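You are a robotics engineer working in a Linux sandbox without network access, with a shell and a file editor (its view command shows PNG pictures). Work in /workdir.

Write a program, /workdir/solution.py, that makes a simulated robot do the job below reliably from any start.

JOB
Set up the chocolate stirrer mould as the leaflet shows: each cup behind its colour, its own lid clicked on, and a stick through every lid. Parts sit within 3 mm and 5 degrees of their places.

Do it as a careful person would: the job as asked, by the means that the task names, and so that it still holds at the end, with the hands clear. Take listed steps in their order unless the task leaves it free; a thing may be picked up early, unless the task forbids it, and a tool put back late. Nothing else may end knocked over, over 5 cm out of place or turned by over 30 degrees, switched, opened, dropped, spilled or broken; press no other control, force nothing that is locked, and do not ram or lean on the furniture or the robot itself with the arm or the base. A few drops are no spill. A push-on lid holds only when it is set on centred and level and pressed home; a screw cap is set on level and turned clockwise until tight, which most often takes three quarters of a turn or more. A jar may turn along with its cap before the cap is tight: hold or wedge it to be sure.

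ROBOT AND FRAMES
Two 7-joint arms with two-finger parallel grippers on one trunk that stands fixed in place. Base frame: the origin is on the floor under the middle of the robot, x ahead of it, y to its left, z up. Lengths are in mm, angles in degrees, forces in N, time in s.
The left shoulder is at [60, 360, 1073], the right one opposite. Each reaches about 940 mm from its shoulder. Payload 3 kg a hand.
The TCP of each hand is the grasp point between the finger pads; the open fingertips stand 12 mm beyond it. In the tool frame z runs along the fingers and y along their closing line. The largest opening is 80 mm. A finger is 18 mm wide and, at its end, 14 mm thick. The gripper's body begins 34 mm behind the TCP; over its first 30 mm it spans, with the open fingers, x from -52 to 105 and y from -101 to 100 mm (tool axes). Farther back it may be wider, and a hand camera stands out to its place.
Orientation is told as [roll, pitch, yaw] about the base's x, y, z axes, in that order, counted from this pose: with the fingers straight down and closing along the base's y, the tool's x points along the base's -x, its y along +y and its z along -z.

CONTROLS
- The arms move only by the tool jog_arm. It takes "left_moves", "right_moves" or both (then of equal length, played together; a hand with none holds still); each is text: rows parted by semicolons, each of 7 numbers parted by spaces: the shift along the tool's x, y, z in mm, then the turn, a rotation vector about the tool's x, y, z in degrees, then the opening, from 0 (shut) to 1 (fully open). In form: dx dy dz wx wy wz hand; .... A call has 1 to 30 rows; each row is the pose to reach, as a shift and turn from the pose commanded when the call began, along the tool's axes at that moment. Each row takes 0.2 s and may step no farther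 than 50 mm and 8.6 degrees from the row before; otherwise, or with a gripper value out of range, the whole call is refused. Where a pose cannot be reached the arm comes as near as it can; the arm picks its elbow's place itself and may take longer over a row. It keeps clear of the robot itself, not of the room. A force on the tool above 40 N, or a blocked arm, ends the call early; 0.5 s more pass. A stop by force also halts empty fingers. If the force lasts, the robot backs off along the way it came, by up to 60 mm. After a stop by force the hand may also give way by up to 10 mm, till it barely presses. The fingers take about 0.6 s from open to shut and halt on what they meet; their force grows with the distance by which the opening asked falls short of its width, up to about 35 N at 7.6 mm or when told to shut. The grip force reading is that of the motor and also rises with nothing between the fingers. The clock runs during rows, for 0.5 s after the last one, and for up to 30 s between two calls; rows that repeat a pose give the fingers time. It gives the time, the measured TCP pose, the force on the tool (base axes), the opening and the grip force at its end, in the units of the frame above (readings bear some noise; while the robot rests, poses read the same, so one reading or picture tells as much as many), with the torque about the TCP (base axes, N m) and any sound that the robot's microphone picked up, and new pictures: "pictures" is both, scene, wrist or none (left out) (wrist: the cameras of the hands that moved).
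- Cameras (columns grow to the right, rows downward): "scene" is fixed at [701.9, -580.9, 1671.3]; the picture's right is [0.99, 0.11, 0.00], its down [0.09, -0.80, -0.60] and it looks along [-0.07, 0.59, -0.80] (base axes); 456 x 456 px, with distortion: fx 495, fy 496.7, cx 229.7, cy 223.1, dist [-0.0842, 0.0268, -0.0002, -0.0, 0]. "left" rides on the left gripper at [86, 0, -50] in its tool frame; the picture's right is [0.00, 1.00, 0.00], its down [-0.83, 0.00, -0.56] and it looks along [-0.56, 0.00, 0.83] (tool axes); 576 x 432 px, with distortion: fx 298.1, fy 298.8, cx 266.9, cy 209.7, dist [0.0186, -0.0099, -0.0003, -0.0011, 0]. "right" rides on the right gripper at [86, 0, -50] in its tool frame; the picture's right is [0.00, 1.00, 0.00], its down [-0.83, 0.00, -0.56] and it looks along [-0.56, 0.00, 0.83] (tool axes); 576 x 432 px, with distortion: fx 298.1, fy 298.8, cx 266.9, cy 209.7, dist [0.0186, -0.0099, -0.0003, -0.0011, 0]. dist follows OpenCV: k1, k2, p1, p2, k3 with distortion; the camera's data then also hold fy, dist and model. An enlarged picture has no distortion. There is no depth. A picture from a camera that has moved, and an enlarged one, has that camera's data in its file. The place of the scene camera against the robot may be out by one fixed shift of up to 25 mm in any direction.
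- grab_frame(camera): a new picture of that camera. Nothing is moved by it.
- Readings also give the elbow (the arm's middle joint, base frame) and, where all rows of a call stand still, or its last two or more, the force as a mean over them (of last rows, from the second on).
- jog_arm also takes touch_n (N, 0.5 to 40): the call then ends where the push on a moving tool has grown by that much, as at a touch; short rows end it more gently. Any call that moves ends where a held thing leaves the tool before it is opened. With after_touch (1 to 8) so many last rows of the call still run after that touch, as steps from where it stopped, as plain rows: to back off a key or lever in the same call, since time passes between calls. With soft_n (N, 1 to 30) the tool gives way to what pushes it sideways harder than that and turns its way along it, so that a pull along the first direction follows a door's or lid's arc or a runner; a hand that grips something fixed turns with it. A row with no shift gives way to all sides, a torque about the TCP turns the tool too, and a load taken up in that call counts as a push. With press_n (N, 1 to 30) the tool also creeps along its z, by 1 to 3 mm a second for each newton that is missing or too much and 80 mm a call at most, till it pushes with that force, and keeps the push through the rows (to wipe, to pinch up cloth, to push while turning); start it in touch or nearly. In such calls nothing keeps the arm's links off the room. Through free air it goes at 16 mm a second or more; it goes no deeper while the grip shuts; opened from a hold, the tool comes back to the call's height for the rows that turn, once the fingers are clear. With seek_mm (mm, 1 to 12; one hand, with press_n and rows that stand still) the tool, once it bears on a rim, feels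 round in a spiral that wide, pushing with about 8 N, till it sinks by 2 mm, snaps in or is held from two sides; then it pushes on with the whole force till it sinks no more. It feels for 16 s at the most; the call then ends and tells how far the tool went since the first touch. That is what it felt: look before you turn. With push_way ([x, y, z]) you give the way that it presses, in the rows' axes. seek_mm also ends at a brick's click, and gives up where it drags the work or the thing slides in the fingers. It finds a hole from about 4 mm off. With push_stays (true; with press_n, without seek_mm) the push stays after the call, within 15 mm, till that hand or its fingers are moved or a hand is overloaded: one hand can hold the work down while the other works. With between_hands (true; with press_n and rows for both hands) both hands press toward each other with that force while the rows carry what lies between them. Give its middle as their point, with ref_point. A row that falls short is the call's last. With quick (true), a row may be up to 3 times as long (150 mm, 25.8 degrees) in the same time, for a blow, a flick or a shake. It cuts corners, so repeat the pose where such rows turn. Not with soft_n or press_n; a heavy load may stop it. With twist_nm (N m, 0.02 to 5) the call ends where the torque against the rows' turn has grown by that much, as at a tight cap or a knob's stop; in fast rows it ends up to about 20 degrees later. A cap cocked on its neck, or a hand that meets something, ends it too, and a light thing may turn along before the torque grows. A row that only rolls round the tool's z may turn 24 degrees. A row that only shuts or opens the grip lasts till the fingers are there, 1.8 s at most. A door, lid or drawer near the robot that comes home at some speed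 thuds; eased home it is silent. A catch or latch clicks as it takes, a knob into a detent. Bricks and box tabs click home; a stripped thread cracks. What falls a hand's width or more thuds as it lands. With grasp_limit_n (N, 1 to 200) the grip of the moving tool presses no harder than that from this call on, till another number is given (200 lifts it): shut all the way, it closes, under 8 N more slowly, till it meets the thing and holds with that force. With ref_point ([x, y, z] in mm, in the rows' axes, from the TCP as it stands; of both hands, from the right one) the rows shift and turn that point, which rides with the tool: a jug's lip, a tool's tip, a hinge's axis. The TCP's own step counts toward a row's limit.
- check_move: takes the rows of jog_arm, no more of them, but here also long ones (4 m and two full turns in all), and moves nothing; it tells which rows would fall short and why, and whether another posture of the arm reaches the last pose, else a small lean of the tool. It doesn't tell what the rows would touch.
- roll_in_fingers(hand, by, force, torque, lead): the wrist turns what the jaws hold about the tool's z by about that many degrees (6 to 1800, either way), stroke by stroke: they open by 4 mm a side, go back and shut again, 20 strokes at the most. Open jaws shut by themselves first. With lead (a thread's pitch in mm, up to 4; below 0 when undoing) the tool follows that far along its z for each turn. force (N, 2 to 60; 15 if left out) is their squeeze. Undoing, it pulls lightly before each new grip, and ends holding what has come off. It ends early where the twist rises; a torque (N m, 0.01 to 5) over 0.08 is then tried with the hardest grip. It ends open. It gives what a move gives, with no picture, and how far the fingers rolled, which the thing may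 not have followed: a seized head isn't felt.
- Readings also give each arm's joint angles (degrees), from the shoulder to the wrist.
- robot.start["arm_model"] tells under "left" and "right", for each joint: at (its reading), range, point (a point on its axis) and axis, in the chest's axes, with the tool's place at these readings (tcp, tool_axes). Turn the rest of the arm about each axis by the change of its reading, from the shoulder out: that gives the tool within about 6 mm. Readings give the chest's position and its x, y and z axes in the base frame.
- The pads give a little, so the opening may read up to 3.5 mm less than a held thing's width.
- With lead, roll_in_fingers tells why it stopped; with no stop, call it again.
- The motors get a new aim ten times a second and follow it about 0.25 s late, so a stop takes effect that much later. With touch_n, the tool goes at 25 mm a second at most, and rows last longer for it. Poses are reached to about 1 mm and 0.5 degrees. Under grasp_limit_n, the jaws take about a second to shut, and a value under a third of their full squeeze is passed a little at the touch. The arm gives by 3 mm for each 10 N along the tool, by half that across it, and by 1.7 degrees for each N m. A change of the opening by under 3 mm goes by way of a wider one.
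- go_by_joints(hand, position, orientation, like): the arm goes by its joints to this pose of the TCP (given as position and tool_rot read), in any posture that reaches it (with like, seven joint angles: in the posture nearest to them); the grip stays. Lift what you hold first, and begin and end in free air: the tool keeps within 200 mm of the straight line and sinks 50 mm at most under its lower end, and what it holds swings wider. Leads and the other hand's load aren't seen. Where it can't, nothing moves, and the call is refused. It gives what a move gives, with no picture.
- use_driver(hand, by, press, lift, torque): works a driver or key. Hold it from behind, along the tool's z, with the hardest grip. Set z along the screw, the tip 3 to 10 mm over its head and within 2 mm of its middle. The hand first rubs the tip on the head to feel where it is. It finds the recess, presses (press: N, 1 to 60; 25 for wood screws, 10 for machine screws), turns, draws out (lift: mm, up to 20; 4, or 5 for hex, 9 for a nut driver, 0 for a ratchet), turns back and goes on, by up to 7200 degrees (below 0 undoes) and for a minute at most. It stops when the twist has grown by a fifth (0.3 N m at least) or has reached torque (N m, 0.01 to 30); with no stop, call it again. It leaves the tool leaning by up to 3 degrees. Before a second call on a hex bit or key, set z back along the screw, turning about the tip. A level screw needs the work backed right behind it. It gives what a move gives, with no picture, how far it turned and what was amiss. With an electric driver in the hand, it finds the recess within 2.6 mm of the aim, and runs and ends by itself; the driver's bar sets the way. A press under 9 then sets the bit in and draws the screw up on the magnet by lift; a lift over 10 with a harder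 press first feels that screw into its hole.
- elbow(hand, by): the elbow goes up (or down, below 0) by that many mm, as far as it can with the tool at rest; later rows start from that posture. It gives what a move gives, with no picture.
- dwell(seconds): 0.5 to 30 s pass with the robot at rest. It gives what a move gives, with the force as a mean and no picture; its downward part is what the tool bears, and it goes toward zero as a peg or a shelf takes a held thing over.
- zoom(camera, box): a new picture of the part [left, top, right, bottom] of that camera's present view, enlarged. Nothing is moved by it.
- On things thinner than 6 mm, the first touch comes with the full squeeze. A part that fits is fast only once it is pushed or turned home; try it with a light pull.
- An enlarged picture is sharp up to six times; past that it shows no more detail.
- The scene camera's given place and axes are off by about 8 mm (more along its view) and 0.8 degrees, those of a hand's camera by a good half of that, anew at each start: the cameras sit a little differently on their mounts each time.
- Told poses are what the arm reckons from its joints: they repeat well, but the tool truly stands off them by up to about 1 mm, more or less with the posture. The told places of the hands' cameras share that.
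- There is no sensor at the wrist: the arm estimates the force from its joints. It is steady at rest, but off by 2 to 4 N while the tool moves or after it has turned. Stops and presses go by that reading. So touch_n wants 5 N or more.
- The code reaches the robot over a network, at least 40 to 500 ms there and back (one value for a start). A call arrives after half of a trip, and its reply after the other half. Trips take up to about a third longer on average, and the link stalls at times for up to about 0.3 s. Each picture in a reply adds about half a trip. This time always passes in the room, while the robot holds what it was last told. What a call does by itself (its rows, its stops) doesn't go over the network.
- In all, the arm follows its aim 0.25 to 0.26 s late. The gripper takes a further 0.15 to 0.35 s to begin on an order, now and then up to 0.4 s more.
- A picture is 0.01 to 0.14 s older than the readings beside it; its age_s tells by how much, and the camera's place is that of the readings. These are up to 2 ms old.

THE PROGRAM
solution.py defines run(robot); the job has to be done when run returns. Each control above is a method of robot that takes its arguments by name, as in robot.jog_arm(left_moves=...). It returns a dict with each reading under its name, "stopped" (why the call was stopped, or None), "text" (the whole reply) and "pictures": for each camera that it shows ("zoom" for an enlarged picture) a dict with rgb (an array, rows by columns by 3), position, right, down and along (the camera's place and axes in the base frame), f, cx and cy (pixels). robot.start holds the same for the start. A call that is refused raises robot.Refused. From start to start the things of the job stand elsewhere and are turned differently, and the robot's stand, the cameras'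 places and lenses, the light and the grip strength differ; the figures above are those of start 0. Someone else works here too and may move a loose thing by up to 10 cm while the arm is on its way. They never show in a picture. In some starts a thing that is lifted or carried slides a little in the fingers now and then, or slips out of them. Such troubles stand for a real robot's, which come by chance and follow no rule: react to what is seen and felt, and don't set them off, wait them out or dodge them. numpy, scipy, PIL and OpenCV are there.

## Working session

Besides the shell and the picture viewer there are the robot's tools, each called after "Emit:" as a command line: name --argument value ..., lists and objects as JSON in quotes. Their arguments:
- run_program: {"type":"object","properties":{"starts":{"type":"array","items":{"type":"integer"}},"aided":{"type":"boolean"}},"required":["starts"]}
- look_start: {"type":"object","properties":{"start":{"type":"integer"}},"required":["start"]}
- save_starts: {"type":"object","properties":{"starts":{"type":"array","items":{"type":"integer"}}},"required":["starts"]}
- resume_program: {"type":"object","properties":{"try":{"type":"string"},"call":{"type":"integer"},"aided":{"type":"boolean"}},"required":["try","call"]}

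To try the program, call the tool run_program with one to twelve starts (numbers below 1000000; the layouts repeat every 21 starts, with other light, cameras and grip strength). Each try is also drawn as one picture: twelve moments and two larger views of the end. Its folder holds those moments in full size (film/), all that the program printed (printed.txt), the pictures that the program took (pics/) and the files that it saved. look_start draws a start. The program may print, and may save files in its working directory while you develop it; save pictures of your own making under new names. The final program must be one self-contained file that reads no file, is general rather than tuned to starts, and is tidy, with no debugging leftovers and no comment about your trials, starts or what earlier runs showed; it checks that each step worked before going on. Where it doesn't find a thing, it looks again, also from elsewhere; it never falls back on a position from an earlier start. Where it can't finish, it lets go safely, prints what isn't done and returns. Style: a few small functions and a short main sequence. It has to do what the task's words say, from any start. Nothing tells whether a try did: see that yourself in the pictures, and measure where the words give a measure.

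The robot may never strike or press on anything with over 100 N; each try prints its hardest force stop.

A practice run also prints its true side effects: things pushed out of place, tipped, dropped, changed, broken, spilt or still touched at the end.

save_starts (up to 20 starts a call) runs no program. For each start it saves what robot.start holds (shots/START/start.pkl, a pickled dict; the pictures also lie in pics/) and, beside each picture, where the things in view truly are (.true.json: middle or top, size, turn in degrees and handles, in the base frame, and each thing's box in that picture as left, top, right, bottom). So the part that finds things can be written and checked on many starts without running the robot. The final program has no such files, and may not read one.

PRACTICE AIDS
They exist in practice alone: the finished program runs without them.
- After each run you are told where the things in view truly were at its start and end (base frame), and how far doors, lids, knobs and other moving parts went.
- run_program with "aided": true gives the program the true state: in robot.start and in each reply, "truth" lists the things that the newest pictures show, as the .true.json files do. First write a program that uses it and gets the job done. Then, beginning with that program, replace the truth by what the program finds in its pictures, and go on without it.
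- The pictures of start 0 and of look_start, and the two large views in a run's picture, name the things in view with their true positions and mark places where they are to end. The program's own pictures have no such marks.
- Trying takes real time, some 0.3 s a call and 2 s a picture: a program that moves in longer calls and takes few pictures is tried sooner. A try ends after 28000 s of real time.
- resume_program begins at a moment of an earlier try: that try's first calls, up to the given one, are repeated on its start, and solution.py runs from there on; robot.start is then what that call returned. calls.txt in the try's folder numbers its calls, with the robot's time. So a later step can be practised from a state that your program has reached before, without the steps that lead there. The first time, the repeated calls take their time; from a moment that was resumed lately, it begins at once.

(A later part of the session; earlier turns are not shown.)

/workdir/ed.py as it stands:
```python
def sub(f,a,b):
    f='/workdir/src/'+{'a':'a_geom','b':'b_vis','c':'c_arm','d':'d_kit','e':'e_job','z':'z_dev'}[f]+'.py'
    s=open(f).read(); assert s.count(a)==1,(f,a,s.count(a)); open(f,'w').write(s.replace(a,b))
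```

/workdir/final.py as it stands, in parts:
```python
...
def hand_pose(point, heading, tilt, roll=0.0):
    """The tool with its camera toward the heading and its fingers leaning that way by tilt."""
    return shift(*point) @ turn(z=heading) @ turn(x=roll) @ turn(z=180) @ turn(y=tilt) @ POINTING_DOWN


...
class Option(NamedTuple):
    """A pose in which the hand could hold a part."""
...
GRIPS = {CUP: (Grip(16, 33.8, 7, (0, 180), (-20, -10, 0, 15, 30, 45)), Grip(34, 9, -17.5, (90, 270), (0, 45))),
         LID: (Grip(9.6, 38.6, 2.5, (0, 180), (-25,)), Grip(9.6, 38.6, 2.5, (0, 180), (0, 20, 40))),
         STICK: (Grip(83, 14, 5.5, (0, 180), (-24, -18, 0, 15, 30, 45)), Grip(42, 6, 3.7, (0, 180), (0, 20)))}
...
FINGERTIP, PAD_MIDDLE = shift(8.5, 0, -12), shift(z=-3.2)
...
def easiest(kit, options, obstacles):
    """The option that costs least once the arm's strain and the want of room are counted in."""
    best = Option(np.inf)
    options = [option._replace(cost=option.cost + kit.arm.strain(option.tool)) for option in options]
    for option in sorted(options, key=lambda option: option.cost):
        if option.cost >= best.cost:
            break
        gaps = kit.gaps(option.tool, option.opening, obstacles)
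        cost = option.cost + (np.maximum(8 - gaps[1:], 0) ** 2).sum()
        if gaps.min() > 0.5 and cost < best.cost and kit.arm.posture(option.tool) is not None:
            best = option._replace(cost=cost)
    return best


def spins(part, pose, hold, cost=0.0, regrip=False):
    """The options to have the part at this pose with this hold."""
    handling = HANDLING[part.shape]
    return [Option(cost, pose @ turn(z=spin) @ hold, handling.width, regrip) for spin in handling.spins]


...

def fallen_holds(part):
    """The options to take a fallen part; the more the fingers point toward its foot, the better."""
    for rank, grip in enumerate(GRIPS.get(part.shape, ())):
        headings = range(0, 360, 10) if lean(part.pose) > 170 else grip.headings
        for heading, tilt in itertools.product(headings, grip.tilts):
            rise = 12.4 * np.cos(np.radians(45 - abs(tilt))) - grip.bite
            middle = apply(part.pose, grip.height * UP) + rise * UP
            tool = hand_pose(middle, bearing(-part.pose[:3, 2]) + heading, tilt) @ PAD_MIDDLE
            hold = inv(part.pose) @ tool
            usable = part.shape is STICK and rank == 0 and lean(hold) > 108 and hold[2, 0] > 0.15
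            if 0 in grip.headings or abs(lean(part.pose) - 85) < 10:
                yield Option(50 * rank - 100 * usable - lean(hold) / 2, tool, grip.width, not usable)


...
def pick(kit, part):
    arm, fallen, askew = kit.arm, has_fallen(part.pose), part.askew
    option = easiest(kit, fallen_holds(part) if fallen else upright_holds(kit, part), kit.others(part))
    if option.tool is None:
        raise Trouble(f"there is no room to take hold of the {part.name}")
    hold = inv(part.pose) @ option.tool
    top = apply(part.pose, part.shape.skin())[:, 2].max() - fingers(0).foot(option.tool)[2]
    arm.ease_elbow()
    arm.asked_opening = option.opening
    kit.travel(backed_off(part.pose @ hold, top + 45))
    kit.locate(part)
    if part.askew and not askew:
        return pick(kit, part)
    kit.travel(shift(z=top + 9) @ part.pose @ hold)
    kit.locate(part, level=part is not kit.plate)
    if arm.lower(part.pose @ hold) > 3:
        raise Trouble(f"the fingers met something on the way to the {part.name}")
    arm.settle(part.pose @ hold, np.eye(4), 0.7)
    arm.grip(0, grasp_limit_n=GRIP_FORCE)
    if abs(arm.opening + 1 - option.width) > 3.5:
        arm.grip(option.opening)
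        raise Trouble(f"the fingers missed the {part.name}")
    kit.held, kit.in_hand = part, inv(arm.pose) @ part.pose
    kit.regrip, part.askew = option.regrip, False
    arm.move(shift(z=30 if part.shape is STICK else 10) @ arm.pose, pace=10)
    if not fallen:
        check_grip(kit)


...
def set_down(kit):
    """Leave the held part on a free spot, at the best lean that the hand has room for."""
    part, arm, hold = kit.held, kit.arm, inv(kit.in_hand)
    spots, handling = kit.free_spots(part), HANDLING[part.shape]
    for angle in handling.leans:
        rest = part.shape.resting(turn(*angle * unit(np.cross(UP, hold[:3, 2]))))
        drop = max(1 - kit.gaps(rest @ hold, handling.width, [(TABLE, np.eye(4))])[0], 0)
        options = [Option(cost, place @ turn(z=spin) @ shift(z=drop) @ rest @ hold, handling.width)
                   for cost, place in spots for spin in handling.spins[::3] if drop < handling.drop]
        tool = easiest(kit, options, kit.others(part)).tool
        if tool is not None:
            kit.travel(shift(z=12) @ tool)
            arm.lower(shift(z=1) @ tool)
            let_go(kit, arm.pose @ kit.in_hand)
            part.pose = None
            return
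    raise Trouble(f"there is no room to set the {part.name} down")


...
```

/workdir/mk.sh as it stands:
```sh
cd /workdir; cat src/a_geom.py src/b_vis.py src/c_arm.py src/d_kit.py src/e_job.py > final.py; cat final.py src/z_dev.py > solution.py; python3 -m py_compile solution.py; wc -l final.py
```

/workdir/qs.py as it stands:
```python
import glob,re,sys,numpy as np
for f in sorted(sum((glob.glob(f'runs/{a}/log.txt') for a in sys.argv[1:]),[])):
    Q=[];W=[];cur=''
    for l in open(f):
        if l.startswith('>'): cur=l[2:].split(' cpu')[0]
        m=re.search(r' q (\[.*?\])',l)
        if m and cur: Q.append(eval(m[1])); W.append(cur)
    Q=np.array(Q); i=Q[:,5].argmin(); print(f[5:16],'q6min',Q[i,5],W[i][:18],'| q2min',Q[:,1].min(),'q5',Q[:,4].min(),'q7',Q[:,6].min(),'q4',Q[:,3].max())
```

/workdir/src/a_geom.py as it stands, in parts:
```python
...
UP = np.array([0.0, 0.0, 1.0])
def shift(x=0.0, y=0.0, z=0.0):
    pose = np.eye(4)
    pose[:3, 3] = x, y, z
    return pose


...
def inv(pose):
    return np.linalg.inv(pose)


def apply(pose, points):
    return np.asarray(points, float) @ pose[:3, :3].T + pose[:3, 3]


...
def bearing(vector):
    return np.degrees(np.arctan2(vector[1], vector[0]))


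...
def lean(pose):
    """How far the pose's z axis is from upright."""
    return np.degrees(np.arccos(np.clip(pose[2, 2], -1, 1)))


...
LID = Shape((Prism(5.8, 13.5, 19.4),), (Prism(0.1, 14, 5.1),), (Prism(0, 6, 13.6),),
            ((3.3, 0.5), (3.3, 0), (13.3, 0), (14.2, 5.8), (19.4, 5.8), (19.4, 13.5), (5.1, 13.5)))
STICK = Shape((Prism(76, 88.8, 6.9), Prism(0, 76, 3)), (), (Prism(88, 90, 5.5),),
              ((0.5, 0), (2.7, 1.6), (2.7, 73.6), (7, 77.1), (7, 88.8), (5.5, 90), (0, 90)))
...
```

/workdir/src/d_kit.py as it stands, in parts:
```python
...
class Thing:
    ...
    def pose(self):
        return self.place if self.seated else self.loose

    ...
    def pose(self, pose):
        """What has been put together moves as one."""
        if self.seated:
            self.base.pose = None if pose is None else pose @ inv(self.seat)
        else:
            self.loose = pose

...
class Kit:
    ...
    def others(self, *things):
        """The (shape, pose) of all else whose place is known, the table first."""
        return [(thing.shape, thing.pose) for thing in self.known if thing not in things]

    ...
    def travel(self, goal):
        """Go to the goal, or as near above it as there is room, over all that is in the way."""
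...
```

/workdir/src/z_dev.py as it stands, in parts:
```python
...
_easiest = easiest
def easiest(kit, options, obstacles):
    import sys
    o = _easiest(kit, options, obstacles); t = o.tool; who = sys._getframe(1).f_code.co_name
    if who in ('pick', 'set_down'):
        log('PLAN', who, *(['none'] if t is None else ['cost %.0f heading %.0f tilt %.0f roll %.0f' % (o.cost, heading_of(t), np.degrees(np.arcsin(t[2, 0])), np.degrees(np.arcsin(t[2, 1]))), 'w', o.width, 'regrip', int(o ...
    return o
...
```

Emit:
run_program --starts '[4,9,25,30,18,23]' --aided true

```text
start 4: the program ran to its end; ended at 753 s after 506 calls; force stops 0; side effects: none; picture: runs/036_start4/film.png
truly, at the start (base frame, mm): mould stand middle [707.0, 12.0, 878.0], turned -48.0 degrees; four-hole plate middle [653.0, -54.0, 855.0], turned -45.0 degrees; brown mould cup middle [560.0, -83.0, 869.0], turned -62.0 degrees; wooden stirrer stick middle [561.0, 159.0, 901.0], turned -51.0 degrees; cream mould cup middle [490.0, 71.0, 869.0], turned -19.0 degrees; wooden stirrer stick middle [591.0, 122.0, 901.0], turned -51.0 degrees; orange mould cup middle [599.0, -143.0, 869.0], turned -53.0 degrees; wooden stirrer stick middle [527.0, 132.0, 901.0], turned -51.0 degrees; green mould cup middle [511.0, -6.0, 869.0], turned -38.0 degrees; wooden stirrer stick middle [557.0, 94.0, 901.0], turned -51.0 degrees; brown mould lid middle [793.0, -214.0, 857.0], turned -47.0 degrees; cream mould lid middle [835.0, -131.0, 857.0], turned -33.0 degrees; orange mould lid middle [670.0, -155.0, 857.0], turned -43.0 degrees; green mould lid middle [698.0, -219.0, 857.0], turned -16.0 degrees; stick block middle [559.0, 127.0, 864.0], turned -51.0 degrees; leaflet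 middle [833.0, 115.0, 983.0], turned -46.0 degrees
truly, at the end (base frame, mm): mould stand middle [707.0, 12.0, 878.0], turned -48.0 degrees; four-hole plate middle [706.0, 12.0, 895.0], turned -48.0 degrees; brown mould cup middle [658.0, 66.0, 889.0], turned -110.0 degrees; wooden stirrer stick middle [754.0, -41.0, 919.0], turned -73.0 degrees; cream mould cup middle [691.0, 31.0, 889.0], turned -83.0 degrees; wooden stirrer stick middle [691.0, 31.0, 919.0], turned -61.0 degrees; orange mould cup middle [723.0, -5.0, 889.0], turned -92.0 degrees; wooden stirrer stick middle [723.0, -5.0, 919.0], turned -69.0 degrees; green mould cup middle [754.0, -42.0, 889.0], turned -79.0 degrees; wooden stirrer stick middle [659.0, 66.0, 919.0], turned -58.0 degrees; brown mould lid middle [658.0, 66.0, 910.0], turned -79.0 degrees; cream mould lid middle [691.0, 31.0, 910.0], turned -41.0 degrees; orange mould lid middle [723.0, -5.0, 910.0], turned -79.0 degrees; green mould lid middle [754.0, -42.0, 910.0], turned -25.0 degrees; leaflet middle [833.0, 115.0, 983.0], turned -46.0 degrees; stick block middle [560.0, 126.0, 864.0], turned -52.0 degrees
The mould is set up.

start 9: the program ran to its end; ended at 841 s after 510 calls; force stops 0; side effects: none; picture: runs/036_start9/film.png
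truly, at the start (base frame, mm): mould stand middle [733.0, -68.0, 878.0], turned -55.0 degrees; four-hole plate middle [653.0, -125.0, 855.0], turned -45.0 degrees; brown mould cup middle [562.0, -169.0, 869.0], turned -35.0 degrees; wooden stirrer stick middle [522.0, 36.0, 901.0], turned -37.0 degrees; cream mould cup middle [435.0, -36.0, 869.0], turned -64.0 degrees; wooden stirrer stick middle [561.0, 7.0, 901.0], turned -37.0 degrees; orange mould cup middle [607.0, -215.0, 869.0], turned -43.0 degrees; wooden stirrer stick middle [496.0, 1.0, 901.0], turned -37.0 degrees; green mould cup middle [492.0, -83.0, 869.0], turned -59.0 degrees; wooden stirrer stick middle [534.0, -28.0, 901.0], turned -37.0 degrees; brown mould lid middle [814.0, -258.0, 857.0], turned 145.0 degrees; cream mould lid middle [890.0, -220.0, 857.0], turned -37.0 degrees; orange mould lid middle [652.0, -257.0, 857.0], turned -46.0 degrees; green mould lid middle [723.0, -284.0, 857.0], turned -154.0 degrees; stick block middle [528.0, 4.0, 864.0], turned -37.0 degrees; leaflet middle [836.0, 58.0, 983.0], turned -45.0 degrees
truly, at the end (base frame, mm): mould stand middle [733.0, -68.0, 878.0], turned -55.0 degrees; four-hole plate middle [734.0, -68.0, 895.0], turned -55.0 degrees; brown mould cup middle [693.0, -10.0, 889.0], turned -80.0 degrees; wooden stirrer stick middle [776.0, -127.0, 919.0], turned -61.0 degrees; cream mould cup middle [721.0, -47.0, 889.0], turned -131.0 degrees; wooden stirrer stick middle [721.0, -48.0, 919.0], turned -46.0 degrees; orange mould cup middle [748.0, -87.0, 889.0], turned -82.0 degrees; wooden stirrer stick middle [748.0, -87.0, 919.0], turned -57.0 degrees; green mould cup middle [776.0, -127.0, 889.0], turned -106.0 degrees; wooden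 stirrer stick middle [693.0, -9.0, 919.0], turned -42.0 degrees; brown mould lid middle [693.0, -10.0, 910.0], turned 92.0 degrees; cream mould lid middle [721.0, -47.0, 910.0], turned -70.0 degrees; orange mould lid middle [748.0, -87.0, 910.0], turned -83.0 degrees; green mould lid middle [776.0, -127.0, 910.0], turned -162.0 degrees; stick block middle [528.0, 4.0, 864.0], turned -37.0 degrees; leaflet middle [836.0, 58.0, 983.0], turned -45.0 degrees
The mould is set up.

start 25: the program ran to its end; ended at 659 s after 513 calls; force stops 0; side effects: none; picture: runs/036_start25/film.png
truly, at the start (base frame, mm): mould stand middle [707.0, 12.0, 878.0], turned -48.0 degrees; four-hole plate middle [653.0, -55.0, 855.0], turned -45.0 degrees; brown mould cup middle [560.0, -83.0, 869.0], turned -62.0 degrees; wooden stirrer stick middle [561.0, 159.0, 901.0], turned -51.0 degrees; cream mould cup middle [490.0, 71.0, 869.0], turned -19.0 degrees; wooden stirrer stick middle [591.0, 121.0, 901.0], turned -51.0 degrees; orange mould cup middle [599.0, -143.0, 869.0], turned -53.0 degrees; wooden stirrer stick middle [527.0, 131.0, 901.0], turned -51.0 degrees; green mould cup middle [511.0, -6.0, 869.0], turned -38.0 degrees; wooden stirrer stick middle [557.0, 94.0, 901.0], turned -51.0 degrees; brown mould lid middle [793.0, -214.0, 857.0], turned -47.0 degrees; cream mould lid middle [835.0, -131.0, 857.0], turned -33.0 degrees; orange mould lid middle [670.0, -155.0, 857.0], turned -43.0 degrees; green mould lid middle [698.0, -219.0, 857.0], turned -16.0 degrees; stick block middle [559.0, 126.0, 864.0], turned -51.0 degrees; leaflet middle [833.0, 115.0, 983.0], turned -46.0 degrees
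truly, at the end (base frame, mm): mould stand middle [707.0, 12.0, 878.0], turned -48.0 degrees; four-hole plate middle [706.0, 12.0, 895.0], turned -48.0 degrees; brown mould cup middle [658.0, 66.0, 889.0], turned -110.0 degrees; wooden stirrer stick middle [754.0, -42.0, 919.0], turned -75.0 degrees; cream mould cup middle [691.0, 30.0, 889.0], turned -82.0 degrees; wooden stirrer stick middle [691.0, 30.0, 919.0], turned -60.0 degrees; orange mould cup middle [722.0, -6.0, 889.0], turned -92.0 degrees; wooden stirrer stick middle [722.0, -7.0, 919.0], turned -70.0 degrees; green mould cup middle [754.0, -42.0, 889.0], turned -79.0 degrees; wooden stirrer stick middle [658.0, 66.0, 919.0], turned -56.0 degrees; brown mould lid middle [658.0, 66.0, 910.0], turned -79.0 degrees; cream mould lid middle [691.0, 30.0, 910.0], turned -40.0 degrees; orange mould lid middle [722.0, -6.0, 910.0], turned -81.0 degrees; green mould lid middle [754.0, -42.0, 910.0], turned -24.0 degrees; leaflet middle [833.0, 115.0, 983.0], turned -46.0 degrees; stick block middle [559.0, 126.0, 864.0], turned -51.0 degrees
The mould is set up.

start 30: the program ran to its end; ended at 794 s after 526 calls; force stops 0; side effects: none; picture: runs/036_start30/film.png
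truly, at the start (base frame, mm): mould stand middle [733.0, -68.0, 878.0], turned -55.0 degrees; four-hole plate middle [653.0, -125.0, 855.0], turned -45.0 degrees; brown mould cup middle [563.0, -169.0, 869.0], turned -35.0 degrees; wooden stirrer stick middle [522.0, 36.0, 901.0], turned -37.0 degrees; cream mould cup middle [435.0, -36.0, 869.0], turned -64.0 degrees; wooden stirrer stick middle [561.0, 7.0, 901.0], turned -37.0 degrees; orange mould cup middle [607.0, -215.0, 869.0], turned -43.0 degrees; wooden stirrer stick middle [496.0, 1.0, 901.0], turned -37.0 degrees; green mould cup middle [492.0, -83.0, 869.0], turned -59.0 degrees; wooden stirrer stick middle [534.0, -28.0, 901.0], turned -37.0 degrees; brown mould lid middle [814.0, -258.0, 857.0], turned 145.0 degrees; cream mould lid middle [890.0, -220.0, 857.0], turned -37.0 degrees; orange mould lid middle [652.0, -257.0, 857.0], turned -46.0 degrees; green mould lid middle [723.0, -284.0, 857.0], turned -154.0 degrees; stick block middle [528.0, 4.0, 864.0], turned -37.0 degrees; leaflet middle [836.0, 58.0, 983.0], turned -45.0 degrees
truly, at the end (base frame, mm): mould stand middle [733.0, -68.0, 878.0], turned -55.0 degrees; four-hole plate middle [734.0, -67.0, 895.0], turned -55.0 degrees; brown mould cup middle [692.0, -8.0, 889.0], turned -80.0 degrees; wooden stirrer stick middle [776.0, -125.0, 919.0], turned -61.0 degrees; cream mould cup middle [720.0, -47.0, 889.0], turned -130.0 degrees; wooden stirrer stick middle [720.0, -47.0, 919.0], turned -46.0 degrees; orange mould cup middle [748.0, -86.0, 889.0], turned -78.0 degrees; wooden stirrer stick middle [748.0, -86.0, 919.0], turned -57.0 degrees; green mould cup middle [776.0, -125.0, 889.0], turned -99.0 degrees; wooden stirrer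 stick middle [692.0, -8.0, 919.0], turned -43.0 degrees; brown mould lid middle [692.0, -8.0, 910.0], turned 89.0 degrees; cream mould lid middle [720.0, -47.0, 910.0], turned -70.0 degrees; orange mould lid middle [748.0, -86.0, 910.0], turned -75.0 degrees; green mould lid middle [776.0, -125.0, 910.0], turned -166.0 degrees; stick block middle [528.0, 4.0, 864.0], turned -37.0 degrees; leaflet middle [836.0, 58.0, 983.0], turned -45.0 degrees
The mould is set up.

start 18: the program ran to its end; ended at 694 s after 525 calls; force stops 0; side effects: none; picture: runs/036_start18/film.png
truly, at the start (base frame, mm): mould stand middle [793.0, 77.0, 878.0], turned -50.0 degrees; four-hole plate middle [723.0, 16.0, 855.0], turned -45.0 degrees; brown mould cup middle [642.0, -13.0, 869.0], turned -57.0 degrees; wooden stirrer stick middle [596.0, 199.0, 901.0], turned -17.0 degrees; cream mould cup middle [530.0, 128.0, 869.0], turned -35.0 degrees; wooden stirrer stick middle [642.0, 185.0, 901.0], turned -17.0 degrees; orange mould cup middle [705.0, -71.0, 869.0], turned 89.0 degrees; wooden stirrer stick middle [583.0, 157.0, 901.0], turned -17.0 degrees; green mould cup middle [573.0, 69.0, 869.0], turned -41.0 degrees; wooden stirrer stick middle [629.0, 143.0, 901.0], turned -17.0 degrees; brown mould lid middle [821.0, -107.0, 857.0], turned -56.0 degrees; cream mould lid middle [916.0, -74.0, 857.0], turned -16.0 degrees; orange mould lid middle [744.0, -136.0, 857.0], turned 109.0 degrees; green mould lid middle [834.0, -189.0, 857.0], turned -43.0 degrees; stick block middle [612.0, 171.0, 864.0], turned -17.0 degrees; leaflet middle [908.0, 180.0, 983.0], turned -45.0 degrees
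truly, at the end (base frame, mm): mould stand middle [793.0, 77.0, 878.0], turned -50.0 degrees; four-hole plate middle [794.0, 77.0, 895.0], turned -50.0 degrees; brown mould cup middle [748.0, 133.0, 889.0], turned -100.0 degrees; wooden stirrer stick middle [841.0, 24.0, 919.0], turned -37.0 degrees; cream mould cup middle [778.0, 96.0, 889.0], turned -88.0 degrees; wooden stirrer stick middle [779.0, 97.0, 919.0], turned -29.0 degrees; orange mould cup middle [810.0, 60.0, 889.0], turned 48.0 degrees; wooden stirrer stick middle [810.0, 60.0, 919.0], turned -31.0 degrees; green mould cup middle [841.0, 23.0, 889.0], turned -74.0 degrees; wooden stirrer stick middle [748.0, 132.0, 919.0], turned -19.0 degrees; brown mould lid middle [748.0, 133.0, 910.0], turned -78.0 degrees; cream mould lid middle [778.0, 96.0, 910.0], turned -76.0 degrees; orange mould lid middle [810.0, 60.0, 910.0], turned 86.0 degrees; green mould lid middle [841.0, 23.0, 910.0], turned -54.0 degrees; stick block middle [612.0, 171.0, 864.0], turned -17.0 degrees
Setback: the orange cup is not where it was expected
The mould is set up.

start 23: the program ran to its end; ended at 1450 s after 1060 calls; force stops 0; side effects: none; picture: runs/036_start23/film.png
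truly, at the start (base frame, mm): mould stand middle [680.0, -19.0, 878.0], turned -39.0 degrees; four-hole plate middle [617.0, -90.0, 855.0], turned -45.0 degrees; brown mould cup middle [533.0, -106.0, 869.0], turned -37.0 degrees; wooden stirrer stick middle [493.0, 130.0, 901.0], turned -44.0 degrees; cream mould cup middle [441.0, 41.0, 869.0], turned -53.0 degrees; wooden stirrer stick middle [528.0, 96.0, 901.0], turned -44.0 degrees; orange mould cup middle [593.0, -165.0, 869.0], turned 152.0 degrees; wooden stirrer stick middle [463.0, 98.0, 901.0], turned -44.0 degrees; green mould cup middle [437.0, -50.0, 869.0], turned -45.0 degrees; wooden stirrer stick middle [498.0, 65.0, 901.0], turned -44.0 degrees; brown mould lid middle [747.0, -227.0, 857.0], turned -50.0 degrees; cream mould lid middle [830.0, -200.0, 857.0], turned -36.0 degrees; orange mould lid middle [632.0, -233.0, 857.0], turned -47.0 degrees; green mould lid middle [685.0, -292.0, 857.0], turned -137.0 degrees; stick block middle [495.0, 97.0, 864.0], turned -44.0 degrees; leaflet middle [805.0, 85.0, 983.0], turned -44.0 degrees
truly, at the end (base frame, mm): mould stand middle [680.0, -19.0, 878.0], turned -39.0 degrees; four-hole plate middle [681.0, -19.0, 895.0], turned -39.0 degrees; brown mould cup middle [617.0, -91.0, 869.0], turned -154.0 degrees; wooden stirrer stick middle [493.0, 130.0, 901.0], turned -44.0 degrees; cream mould cup middle [663.0, -3.0, 889.0], turned -108.0 degrees; wooden stirrer stick middle [528.0, 96.0, 901.0], turned -44.0 degrees; orange mould cup middle [699.0, -34.0, 889.0], turned 122.0 degrees; wooden stirrer stick middle [463.0, 98.0, 901.0], turned -44.0 degrees; green mould cup middle [737.0, -64.0, 889.0], turned -78.0 degrees; wooden stirrer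 stick middle [498.0, 65.0, 901.0], turned -44.0 degrees; brown mould lid middle [747.0, -227.0, 857.0], turned -50.0 degrees; cream mould lid middle [830.0, -200.0, 857.0], turned -36.0 degrees; orange mould lid middle [632.0, -233.0, 857.0], turned -47.0 degrees; green mould lid middle [685.0, -292.0, 857.0], turned -137.0 degrees; leaflet middle [805.0, 85.0, 983.0], turned -44.0 degrees; stick block middle [495.0, 97.0, 864.0], turned -44.0 degrees
Setback: stopped in row 10 (right hand): the held thing left the tool; the commanded pose 
Setback: the brown cup does not sit in its place
Setback: the brown cup does not sit in its place
Setback: the brown cup does not sit in its place
Setback: stopped in row 1 (right hand): the held thing left the tool; the commanded pose i
Setback: the brown cup does not sit in its place
Giving up: a step failed again and again
Not in place: brown cup, green lid, orange lid, cream lid, brown lid, stick for the green
```

```bash
cd /workdir && python3 sm.py '036*' | cut -c1-170; python3 qs.py '036*'; cat ll.sh; cat rs.py; cat sv.py
```

```text
== runs/036_start18 656 snaps 4 stops 0 done 1 table 849.1 table 849.6 cpu 95.65538
   min su mPLATE 0.84 mBLOCK 0.86 mCUP 0.01 mLID 0.82 mSTICK 0.77 mSTAND 0.87 cPLATE 0.93 cCUP 0.97 cLID 0.95 cSTICK 0.95
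   119 pick orange cup : TROUBLE Setback: the orange cup is not where it was expected
   293 press_home green lid : > press_home green lid cpu 66
   340 press_home orange lid : > press_home orange lid cpu 71
   397 press_home cream lid : > press_home cream lid cpu 77
   453 press_home brown lid : > press_home brown lid cpu 84
== runs/036_start23 1374 snaps 0 stops 2 done 0 table 849.3 table 850.0 table 850.0 table 850.0 table 850.0 table 850.0 table 850.0 table 850.0 table 850.0 table 850.0 ta
   min su mPLATE 0.88 mBLOCK 0.96 mCUP 0.21 mLID 0.82 mSTICK 0.70 mSTAND 0.88 cPLATE 0.90 cCUP 0.94
   211 put : TROUBLE Setback: stopped in row 10 (right hand): the held thing left the tool; the commanded pose is now the measured one
   243 set_down : > set_down cpu 65
   287 set_down : > set_down cpu 74
   330 set_down : > set_down cpu 83
   373 set_down : > set_down cpu 92
   416 set_down : > set_down cpu 101
   447 survey : TROUBLE Setback: the brown cup does not sit in its place
   476 set_down : > set_down cpu 115
   518 set_down : > set_down cpu 122
   561 set_down : > set_down cpu 130
   604 set_down : > set_down cpu 138
   649 set_down : > set_down cpu 146
   680 survey : TROUBLE Setback: the brown cup does not sit in its place
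   709 set_down : > set_down cpu 158
   755 set_down : > set_down cpu 166
   798 set_down : > set_down cpu 174
   841 set_down : > set_down cpu 182
   887 set_down : > set_down cpu 189
   917 survey : TROUBLE Setback: the brown cup does not sit in its place
   948 set_down : > set_down cpu 202
   993 set_down : > set_down cpu 209
   1036 set_down : > set_down cpu 218
   1079 set_down : > set_down cpu 227
   1124 set_down : > set_down cpu 235
   1131 set_down : TROUBLE Setback: stopped in row 1 (right hand): the held thing left the tool; the commanded pose is now the measured one
   1161 set_down : > set_down cpu 243
   1204 set_down : > set_down cpu 252
   1249 set_down : > set_down cpu 261
   1292 set_down : > set_down cpu 269
   1336 set_down : > set_down cpu 279
   1367 survey : TROUBLE Setback: the brown cup does not sit in its place
   1368 survey : TROUBLE Giving up: a step failed again and again
   1369 survey : TROUBLE Not in place: brown cup, green lid, orange lid, cream lid, brown lid, stick for the green lid, stick for the orange lid, stick for the cream l
== runs/036_start25 655 snaps 4 stops 2 done 1 table 848.6 cpu 96.71744
   min su mPLATE 0.91 mBLOCK 0.88 mCUP 0.81 mLID 0.84 mSTICK 0.73 mSTAND 0.94 cPLATE 0.92 cCUP 0.91 cLID 0.95 cSTICK 0.90
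   270 press_home green lid : > press_home green lid cpu 61
   331 press_home orange lid : > press_home orange lid cpu 67
   384 press_home cream lid : > press_home cream lid cpu 75
   434 press_home brown lid : > press_home brown lid cpu 84
== runs/036_start30 660 snaps 4 stops 1 done 1 table 849.4 cpu 95.34924
   min su mPLATE 0.88 mBLOCK 0.92 mCUP 0.89 mLID 0.80 mSTICK 0.66 mSTAND 0.91 cPLATE 0.88 cCUP 0.86 cLID 0.92 cSTICK 0.95
   284 press_home green lid : > press_home green lid cpu 61
   346 press_home orange lid : > press_home orange lid cpu 67
   399 press_home cream lid : > press_home cream lid cpu 74
   454 press_home brown lid : > press_home brown lid cpu 83
== runs/036_start4 647 snaps 4 stops 0 done 1 table 849.6 cpu 97.78130
   min su mPLATE 0.92 mBLOCK 0.88 mCUP 0.79 mLID 0.87 mSTICK 0.70 mSTAND 0.97 cPLATE 0.91 cCUP 0.90 cLID 0.93 cSTICK 0.95
   275 press_home green lid : > press_home green lid cpu 62
   323 press_home orange lid : > press_home orange lid cpu 68
   380 press_home cream lid : > press_home cream lid cpu 75
   437 press_home brown lid : > press_home brown lid cpu 85
== runs/036_start9 638 snaps 4 stops 3 done 1 table 849.6 cpu 96.10221
   min su mPLATE 0.83 mBLOCK 0.92 mCUP 0.87 mLID 0.91 mSTICK 0.73 mSTAND 0.93 cPLATE 0.91 cCUP 0.83 cLID 0.91 cSTICK 0.95
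   278 press_home green lid : > press_home green lid cpu 62
   329 press_home orange lid : > press_home orange lid cpu 68
   393 press_home cream lid : > press_home cream lid cpu 76
   446 press_home brown lid : > press_home brown lid cpu 84
036_start18 q6min 8 pick green cup | q2min 20 q5 -96 q7 -200 q4 127
036_start23 q6min 1 survey | q2min 6 q5 -106 q7 -181 q4 156
036_start25 q6min -4 pick plate | q2min 10 q5 -117 q7 -199 q4 142
036_start30 q6min -2 pick plate | q2min 13 q5 -115 q7 -199 q4 153
036_start4/ q6min -1 pick plate | q2min 14 q5 -114 q7 -200 q4 142
036_start9/ q6min 9 survey | q2min 15 q5 -116 q7 -198 q4 152
sed -n "$2p" runs/$1*/log.txt | sed -E 's/, / /g; s/ t [0-9.]+//; s/\.0([] )])/\1/g; s/ +/ /g' | cut -c1-${3:-200}
# story of each run: picks, plans, troubles, with the last truth of the part handled
import sys,glob,re
for d in sorted(sum((glob.glob('runs/'+a) for a in sys.argv[1:]),[])):
    L=open(d+'/log.txt').read().split('\n'); print('\n==',d,end=''); last=''; part=''; prev=''; moved=False
    def T(): return re.sub(r'\.0|[\[\](),]','',last)
    for i,l in enumerate(L):
        m=re.match(r'\s+TRUTH (.*?) (\[.*)',l)
        if m and (m[1]==part or m[1].split()[-1]==part.split(' ')[0]): last=m[2]
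        if l.startswith('> pick'):
            p=l[7:].split(' cpu')[0]
            if p!=part: print('\n%s:'%p.replace(' for the','')[:12],end=' '); last=''
            else: print('@'+T(),end=' ')
            part=p; first=not last
        elif l.startswith('PLAN') and (not first or "regrip 1" in l or "tilt -" in l):
            print(re.sub(r' regrip.*|roll -?0 | sw 0','',l[5:]).replace('heading ','h').replace('tilt ','t').replace('cost ','c').replace('set_down','SD').replace('w ','w'),end='; ')
        elif l.startswith('> tip_up'): print(f'{i}:'+l[2:],end='; ')
        elif l.startswith('TROUBLE'):
            t=l[8:].replace('Setback: ','')[:48]
            if t!=prev or 'inj' in t: print('DROP' if 'inj' in t else f'{i}:!{t} @{T()}',end='; ')
            prev=t
        elif l.startswith(('DONE','Traceback')): print(i,l[:10],end='')
print()
import sys,pickle,glob
from PIL import Image, ImageDraw
exec(open('src/a_geom.py').read()+open('src/b_vis.py').read())
def load(run):
    return pickle.load(open(glob.glob(f'runs/{run}')[0]+'/views.pkl','rb'))
def view(e):
    pic={**e['pic'],'rgb':cv2.imdecode(e['pic']['rgb'],1)}
    v=View(pic,e['correction'],[(fingers(e['opening']),e['tool'])] if e['tool'] is not None else []); v.raw=pic['rgb']; v.covers+=[(globals()[n],p) for n,p in e.get('covers',[])]; return v
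if __name__=='__main__':
    V=load(sys.argv[1]); n=int(sys.argv[2]); ims=[]
    for k in map(int,sys.argv[3:]):
        v=view(V[k]); im=v.raw.copy()
        for nm,p0,p,su in V[k]['fits']:
            if nm=='PADS': continue
            P=apply(p,globals()[nm].edges(p,v.eye)[0])
            for u in v.project(P[v.shows(P)]): cv2.circle(im,(int(u[0]*16),int(u[1]*16)),10,(0,0,255) if su>.5 else (255,0,255),-1,cv2.LINE_AA,4)
        i=Image.fromarray(im); ImageDraw.Draw(i).text((3,3),str(k),fill=(255,255,0)); ims.append(i)
    im=Image.new('RGB',(576*n,436*((len(ims)+n-1)//n)))
    for k,i in enumerate(ims): im.paste(i,((k%n)*576,(k//n)*436))
    if n>3: im=im.resize((im.width*3//n,im.height*3//n),Image.LANCZOS)
    im.save('pics/m1.png')
```

```bash
cd /workdir && sh ll.sh 036_start23 195,292 190; grep PLAN runs/036_start23/log.txt | cut -c1-120 | head -20
```

```text
HOME cream cup [0.2 0.6 0. ] lean 0.0
> pick brown cup cpu 52
PLAN pick cost 2 heading 27 tilt 20 roll 0 w 40.4 regrip 0 gaps [12. 12. 12.]
 #161 jog [494.4 -127.7 948.6] [0.3 20.4 -152.8] F [0.3 0.8 0.1] op 50.2 q [-71 25 93 146 -60 26 -136] 
 match v54 CUP [ 533.2 -106.8 849.6] d [ 0.3 1.3 -0.4] lean 0.2 su 1.00/1.00 n2
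 #164 jog [533.8 -107 911.6] [0.1 19.9 -152.9] F [0.6 1 -0.5] op 50.2 q [-46 28 69 137 -65 24 -133] 
 match v55 CUP [ 533.1 -106.8 849.8] d [ 0. 0. -0.2] lean 0.2 su 0.93/0.93 n2
 #167 jog [533.3 -106.4 896.1] [0.1 19.9 -152.8] F [0.5 -0.6 0.2] op 50.2 q [-42 29 65 136 -68 23 -130] {'touch_n': 10} 
 #168 jog [534.2 -106.8 896.3] [-0.4 20.1 -153.6] F [0.5 -1.1 0.2] op 50.2 q [-42 29 64 136 -69 23 -129] 
 #170 jog [534.2 -106.8 896.2] [-0.4 20.1 -153.5] F [0.3 -0.6 0] op 40.3 q [-42 29 64 136 -69 23 -129] {'grasp_limit_n': 12} 
 TRUTH brown cup [(533 -107 870 0 0)]
 #171 jog [533.7 -106.8 906] [-0.4 20.1 -153.6] F [0.7 0.1 -0.9] op 40.3 q [-45 28 67 137 -66 23 -131] 
 TRUTH brown cup [(532 -107 879 0 0)]
 check_grip v56 CUP [ 532.4 -106.8 859.6] d [ 0. -0.4 -0.2] lean 0.1 su 0.95/0.95 n1
> put cpu 56
 #174 jog [573.3 12.8 955.1] [-0.2 19.6 176.5] F [0.7 0.7 -0.4] op 20.5 q [-17 31 59 115 -58 46 -100] {'stopped': 'stopped in row 10 (right hand): the held thing left the tool; the commanded
 TRUTH brown cup [(579 -84 869 0 81)]
TROUBLE Setback: stopped in row 10 (right hand): the held thing left the tool; the commanded pose is now the measured one
> survey cpu 57
 #176 jog [528.1 12.5 1069.7] [-0.3 19.7 176.3] F [-0.1 -0.2 -0.6] op 0 q [-37 15 82 119 -39 51 -110] 
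 #177 jog [620.6 -89.9 1190.2] [-0.2 34 -155] F [-0.2 0.3 -0.9] op 0 q [-68 33 105 117 -51 45 -147] 
 match v58 PLATE [680.2 -19.9 889.3] d [-0.9 -1.4 -0.7] lean 0 su 0.92/0.92 n2
 match v59 BLOCK [495.3 94.8 850.3] d [ 0.2 -0.4 0.3] lean 0 su 1.00/1.00 n2
 match v60 LID [ 685.2 -293.4 849.8] d [-0.2 0.1 -0.2] lean 0.5 su 0.96/0.96 n2
 match v61 LID [ 632.2 -234.6 849.6] d [-0.1 0.1 -0.4] lean 0.8 su 0.85/0.85 n2
 match v62 LID [ 829.5 -200.7 849.9] d [-0.4 0. -0.1] lean 0.8 su 0.96/0.96 n2
 match v63 LID [ 746.9 -228.3 849.7] d [-0.3 0. -0.3] lean 0.8 su 0.91/0.91 n2
 match v64 STICK [492.7 127.5 856. ] d [-0.2 -0.3 -0. ] lean 0.3 su 0.81/0.79 n2
 match v65 STICK [462.2 95.7 856. ] d [-0.3 -0.4 -0. ] lean 0.4 su 0.82/0.82 n2
 match v66 STICK [527.5 94.1 856. ] d [-0.2 -0.4 -0. ] lean 0.3 su 0.78/0.78 n2
 match v67 STICK [497.1 62.5 856. ] d [-0. -0.5 0. ] lean 0.2 su 0.77/0.77 n2
 match v68 CUP [624.2 19.9 870. ] d [-0.2 -5.6 -0. ] lean 0.1 su 0.23/0.12 n2
 match v69 CUP [563.7 -73.4 865.4] d [-0.5 -1.5 0.1] lean 81.2 su 0.93/0.91 n2
table 850.0
 [('stand' [680 -20 850]) ('leaflet' [736 10 850]) ('brown cup' [564 -73 865]) ('green lid' [685 -293 850]) ('orange lid' [632 -235 850]) ('cream lid' [830 -201 850]) ('brown lid' [747 -228 
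> pick brown cup cpu 64
PLAN pick cost 1 heading 50 tilt 0 roll 0 w 9 regrip 1 gaps [12. 12. 12.]
 #192 jog [561.4 -130.2 948.4] [0.2 0 -129.3] F [1 0.1 -0.6] op 19 q [-49 43 81 122 -51 61 -172] 
 match v70 CUP [564. -72.7 865.9] d [0.3 0.7 0.5] lean 81.1 su 0.94/0.94 n2
 #195 jog [590.2 -94.4 911.9] [0 0 -129.8] F [0.2 1.5 -0.3] op 19 q [-36 48 71 114 -54 61 -170] 
 match v71 CUP [564.5 -72.3 865.8] d [0.7 0.6 0.5] lean 80.9 su 0.91/0.90 n2
 #198 jog [589.8 -93.5 900.5] [0 0 -129.8] F [-0.3 -0.8 -0.1] op 19 q [-36 49 70 114 -55 60 -170] {'touch_n': 10} 
 #199 jog [589.9 -94.7 899.4] [0 0 -129.3] F [-0.6 -1.4 0.4] op 19 q [-36 49 70 114 -55 60 -170] 
 TRUTH brown cup [(580 -84 868 0 81)]
 TRUTH brown cup [(579 -84 869 0 81)]
 #201 jog [589.8 -94.2 899.9] [0 0 -129.3] F [-1 -0.8 0.5] op 8.7 q [-36 49 70 114 -55 60 -170] {'grasp_limit_n': 12} 
 TRUTH brown cup [(580 -84 869 0 87)]
 #202 jog [590 -94.4 909.5] [0.1 0 -129.3] F [-0.3 -1.1 -0.7] op 8.7 q [-36 48 71 114 -54 60 -171] 
 TRUTH brown cup [(580 -84 879 0 87)]
> set_down cpu 65
PLAN set_down none
PLAN set_down none
PLAN set_down none
PLAN set_down cost 0 heading 24 tilt -0 roll 0 w 40.4 regrip 0 gaps [12. 12. 12.]
 #203 jog [623.1 -105.1 912.4] [0.1 0.1 -155.7] F [-0.6 -0.9 -0.5] op 8.7 q [-32 46 65 109 -50 60 -150] 
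 TRUTH brown cup [(618 -91 882 0 87)]
 #204 jog [622.1 -104.6 900.3] [-0.1 -0.3 -156.1] F [0 0.9 -0.5] op 8.7 q [-32 47 64 109 -50 59 -149] {'touch_n': 10} 
 TRUTH brown cup [(617 -91 870 0 87)]
> let_go cpu 65
 #205 jog [622.2 -104.7 900.1] [-0.1 -0.2 -156] F [0.6 0.8 0.3] op 47.9 q [-32 47 64 109 -50 59 -149] 
 TRUTH brown cup [(617 -89 868 0 81)]
 #206 jog [622.1 -104 925.6] [-0.1 -0.2 -156.1] F [-0.2 -0.4 0.3] op 47.9 q [-33 45 66 108 -48 61 -150] 
 #207 jog [581.1 -123 940.5] [-0.1 -0.2 -156.1] F [0.1 0 0.7] op 47.9 q [-43 40 74 118 -46 59 -149] 
> survey cpu 65
 #208 jog [539.9 -142.1 1070.1] [-0.1 -0.2 -156] F [0.9 1 0.2] op 47.9 q [-65 34 100 120 -36 71 -154] 
 #209 jog [620.1 -89.9 1189.8] [-0.4 33.9 -155.3] F [-0.4 -1.4 -0.2] op 47.9 q [-68 33 105 117 -51 45 -147] 
 match v73 PLATE [680. -19.9 889.3] d [-0.2 0.1 -0.7] lean 0 su 0.93/0.93 n2
 match v74 BLOCK [495.1 94.7 850.3] d [-0.2 -0.2 0.3] lean 0 su 1.00/1.00 n2
 match v75 LID [ 685. -293.5 849.9] d [-0.2 -0.1 -0.1] lean 0.5 su 0.96/0.96 n2
 match v76 LID [ 632. -234.7 849.6] d [-0.2 -0. -0.4] lean 0.9 su 0.85/0.85 n2
 match v77 LID [ 829.3 -200.6 849.9] d [-0.3 0. -0.1] lean 0.9 su 0.96/0.96 n2
 match v78 LID [ 746.7 -228.4 849.7] d [-0.2 -0. -0.3] lean 0.8 su 0.91/0.91 n2
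 match v79 STICK [492.6 127.4 856. ] d [-0.5 0. -0. ] lean 0.3 su 0.81/0.81 n2
 match v80 STICK [462.1 95.7 856. ] d [-0.5 -0. -0. ] lean 0.4 su 0.80/0.76 n2
 match v81 STICK [527.2 94.2 856. ] d [-0.7 0.1 -0. ] lean 0.3 su 0.80/0.76 n2
 match v82 STICK [496.9 62.4 856. ] d [-0.4 -0.2 0. ] lean 0.2 su 0.78/0.78 n2
 match v83 CUP [624. 19.9 869.9] d [-0.1 -5.6 -0. ] lean 0.1 su 0.24/0.13 n2
 match v84 CUP [619. -89.2 850. ] d [0. 1.3 0. ] lean 0.1 su 0.25/0.20 n2
 match v85 CUP [608.4 -73.6 865.4] d [-0.3 -0.5 0.1] lean 81 su 0.80/0.80 n2
table 850.0
 [('stand' [680 -20 850]) ('leaflet' [732 14 850]) ('brown cup' [608 -74 865]) ('green lid' [685 -294 850]) ('orange lid' [632 -235 850]) ('cream lid' [829 -201 850]) ('brown lid' [747 -228 
> pick brown cup cpu 73
PLAN pick cost 1 heading 24 tilt 0 roll 0 w 9 regrip 1 gaps [12. 12. 12.]
 #225 jog [582.2 -122.8 948.2] [0 0.4 -155.6] F [-0.4 0.4 -0.1] op 18.6 q [-43 39 74 118 -46 58 -150] 
 match v86 CUP [608.8 -72.5 865.4] d [0.5 1.2 0.1] lean 81.4 su 0.90/0.89 n2
 #228 jog [622.9 -103.5 912.3] [0.3 -0.2 -156.1] F [0.6 0.2 -0.6] op 18.6 q [-32 46 65 108 -49 60 -150] 
 match v87 CUP [609.3 -72.2 865.4] d [0.4 0.3 0.1] lean 81.3 su 0.87/0.87 n2
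 #231 jog [622.7 -103.1 899.8] [-0.2 0 -156.1] F [-0.5 0.6 1.6] op 18.6 q [-31 47 64 108 -50 58 -149] {'touch_n': 10} 
 #232 jog [622.8 -103.1 900] [-0.2 0 -156.1] F [-0.6 0.4 1] op 18.6 q [-31 47 64 108 -50 58 -149] 
 #234 jog [622.8 -102.9 900] [0.2 -0.2 -155.7] F [-0.4 0.7 1.2] op 8.4 q [-31 47 64 108 -50 59 -149] {'grasp_limit_n': 12} 
 TRUTH brown cup [(617 -90 869 0 88)]
 #235 jog [623 -102.7 910.1] [0.2 -0.1 -155.7] F [0.2 0.1 1.4] op 8.4 q [-32 46 64 108 -49 59 -150] 
 TRUTH brown cup [(617 -89 880 0 88)]
> set_down cpu 74
PLAN set_down none
PLAN set_down none
PLAN set_down none
PLAN set_down cost 0 heading 24 tilt -0 roll 0 w 40.4 regrip 0 gaps [12. 12. 12.]
PLAN pick cost 2 heading 45 tilt 14 roll 0 w 18 regrip 0 gaps [1.4 7.8 8.6]
PLAN pick cost 0 heading 39 tilt 20 roll 0 w 40.4 regrip 0 gaps [12. 12. 12.]
PLAN pick cost 1 heading 21 tilt 20 roll 0 w 40.4 regrip 0 gaps [12. 12. 12.]
PLAN pick cost 2 heading 45 tilt 20 roll 0 w 40.4 regrip 0 gaps [12. 12. 12.]
PLAN pick cost 2 heading 27 tilt 20 roll 0 w 40.4 regrip 0 gaps [12. 12. 12.]
PLAN pick cost 1 heading 50 tilt 0 roll 0 w 9 regrip 1 gaps [12. 12. 12.]
PLAN set_down none
PLAN set_down none
PLAN set_down none
PLAN set_down cost 0 heading 24 tilt -0 roll 0 w 40.4 regrip 0 gaps [12. 12. 12.]
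PLAN pick cost 1 heading 24 tilt 0 roll 0 w 9 regrip 1 gaps [12. 12. 12.]
PLAN set_down none
PLAN set_down none
PLAN set_down none
PLAN set_down cost 0 heading 24 tilt -0 roll 0 w 40.4 regrip 0 gaps [12. 12. 12.]
PLAN pick cost 1 heading 24 tilt 0 roll 0 w 9 regrip 1 gaps [12. 12. 12.]
PLAN set_down none
PLAN set_down none
PLAN set_down none
PLAN set_down cost 0 heading 24 tilt -0 roll 0 w 40.4 regrip 0 gaps [12. 12. 12.]
```

```bash
cd /workdir && python3 - <<'E'
from ed import sub
sub('e', '''def easiest(kit, options, obstacles):
    """The option that costs least once the arm's strain and the want of room are counted in."""''',
'''def easiest(kit, options, obstacles, sequel=lambda tool: 0):
    """The option that costs least once the arm's strain, the want of room and what follows are counted in."""''')
sub('e', '''            best = option._replace(cost=cost)
''', '''            best = min(best, option._replace(cost=cost + sequel(option.tool)), key=lambda option: option.cost)
''')
sub('e', '''def fallen_holds(part):
    """The options to take a fallen part; the more the fingers point toward its foot, the better."""
    for rank, grip in enumerate(GRIPS.get(part.shape, ())):
        headings = range(0, 360, 10) if lean(part.pose) > 170 else grip.headings
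        for heading, tilt in itertools.product(headings, grip.tilts):
            rise = 12.4 * np.cos(np.radians(45 - abs(tilt))) - grip.bite
            middle = apply(part.pose, grip.height * UP) + rise * UP
            tool = hand_pose(middle, bearing(-part.pose[:3, 2]) + heading, tilt) @ PAD_MIDDLE
            hold = inv(part.pose) @ tool
            usable = part.shape is STICK and rank == 0 and lean(hold) > 108 and hold[2, 0] > 0.15
            if 0 in grip.headings or abs(lean(part.pose) - 85) < 10:
                yield Option(50 * rank - 100 * usable - lean(hold) / 2, tool, grip.width, not usable)
''', '''def fallen_holds(part, pose):
    """The options to take the part when it lies at this pose; the more the fingers point to its foot, the better."""
    for rank, grip in enumerate(GRIPS.get(part.shape, ())):
        headings = range(0, 360, 10) if lean(pose) > 170 else grip.headings
        for heading, tilt in itertools.product(headings, grip.tilts):
            rise = 12.4 * np.cos(np.radians(45 - abs(tilt))) - grip.bite
            middle = apply(pose, grip.height * UP) + rise * UP
            tool = hand_pose(middle, bearing(-pose[:3, 2]) + heading, tilt) @ PAD_MIDDLE
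            hold = inv(pose) @ tool
            usable = part.shape is STICK and rank == 0 and lean(hold) > 108 and hold[2, 0] > 0.15
            if 0 in grip.headings or abs(lean(pose) - 85) < 10:
                yield Option(50 * rank - 100 * usable - lean(hold) / 2, tool, grip.width, not usable)


def hindrance(kit, part, pose):
    """How much worse than at best a part that is laid on its side at this pose can be taken again."""
    options = list(fallen_holds(part, pose)) if part.shape is not LID and 45 < lean(pose) < 135 else []
    if not options:
        return 0
    return min(easiest(kit, options, kit.others(part)).cost - min(option.cost for option in options), 200)
''')
sub('e', "fallen_holds(part) if fallen", "fallen_holds(part, part.pose) if fallen")
sub('e', "handling.spins[::3] if drop", "handling.spins[::5] if drop")
sub('e', "        tool = easiest(kit, options, kit.others(part)).tool\n        if tool is not None:\n            kit.travel(shift(z=12)",
"        tool = easiest(kit, options, kit.others(part), lambda tool: hindrance(kit, part, tool @ kit.in_hand)).tool\n        if tool is not None:\n            kit.travel(shift(z=12)")
sub('z', "def easiest(kit, options, obstacles):", "def easiest(kit, options, obstacles, *a):")
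sub('z', "_easiest(kit, options, obstacles);", "_easiest(kit, options, obstacles, *a);")
E
sh mk.sh
```

```text
1254 final.py
```

Emit:
run_program --starts '[23]' --aided true

```text
start 23: the program ran to its end; ended at 758 s after 509 calls; force stops 0; side effects: none; picture: runs/037_start23/film.png
truly, at the start (base frame, mm): mould stand middle [680.0, -19.0, 878.0], turned -39.0 degrees; four-hole plate middle [617.0, -90.0, 855.0], turned -45.0 degrees; brown mould cup middle [533.0, -106.0, 869.0], turned -37.0 degrees; wooden stirrer stick middle [493.0, 130.0, 901.0], turned -44.0 degrees; cream mould cup middle [441.0, 41.0, 869.0], turned -53.0 degrees; wooden stirrer stick middle [528.0, 96.0, 901.0], turned -44.0 degrees; orange mould cup middle [593.0, -165.0, 869.0], turned 152.0 degrees; wooden stirrer stick middle [463.0, 98.0, 901.0], turned -44.0 degrees; green mould cup middle [437.0, -50.0, 869.0], turned -45.0 degrees; wooden stirrer stick middle [498.0, 65.0, 901.0], turned -44.0 degrees; brown mould lid middle [747.0, -227.0, 857.0], turned -50.0 degrees; cream mould lid middle [830.0, -200.0, 857.0], turned -36.0 degrees; orange mould lid middle [632.0, -233.0, 857.0], turned -47.0 degrees; green mould lid middle [685.0, -292.0, 857.0], turned -137.0 degrees; stick block middle [495.0, 97.0, 864.0], turned -44.0 degrees; leaflet middle [805.0, 85.0, 983.0], turned -44.0 degrees
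truly, at the end (base frame, mm): mould stand middle [680.0, -19.0, 878.0], turned -39.0 degrees; four-hole plate middle [681.0, -19.0, 895.0], turned -39.0 degrees; brown mould cup middle [625.0, 26.0, 889.0], turned -75.0 degrees; wooden stirrer stick middle [737.0, -65.0, 919.0], turned -69.0 degrees; cream mould cup middle [662.0, -3.0, 889.0], turned -110.0 degrees; wooden stirrer stick middle [662.0, -3.0, 919.0], turned -57.0 degrees; orange mould cup middle [700.0, -34.0, 889.0], turned 123.0 degrees; wooden stirrer stick middle [700.0, -34.0, 919.0], turned -66.0 degrees; green mould cup middle [737.0, -65.0, 889.0], turned -78.0 degrees; wooden stirrer stick middle [626.0, 27.0, 919.0], turned -53.0 degrees; brown mould lid middle [625.0, 26.0, 910.0], turned -97.0 degrees; cream mould lid middle [662.0, -3.0, 910.0], turned -58.0 degrees; orange mould lid middle [700.0, -34.0, 910.0], turned -67.0 degrees; green mould lid middle [737.0, -65.0, 910.0], turned -131.0 degrees; leaflet middle [805.0, 85.0, 983.0], turned -44.0 degrees; stick block middle [495.0, 97.0, 864.0], turned -44.0 degrees
Setback: the brown lid is not where it was expected
The mould is set up.
```

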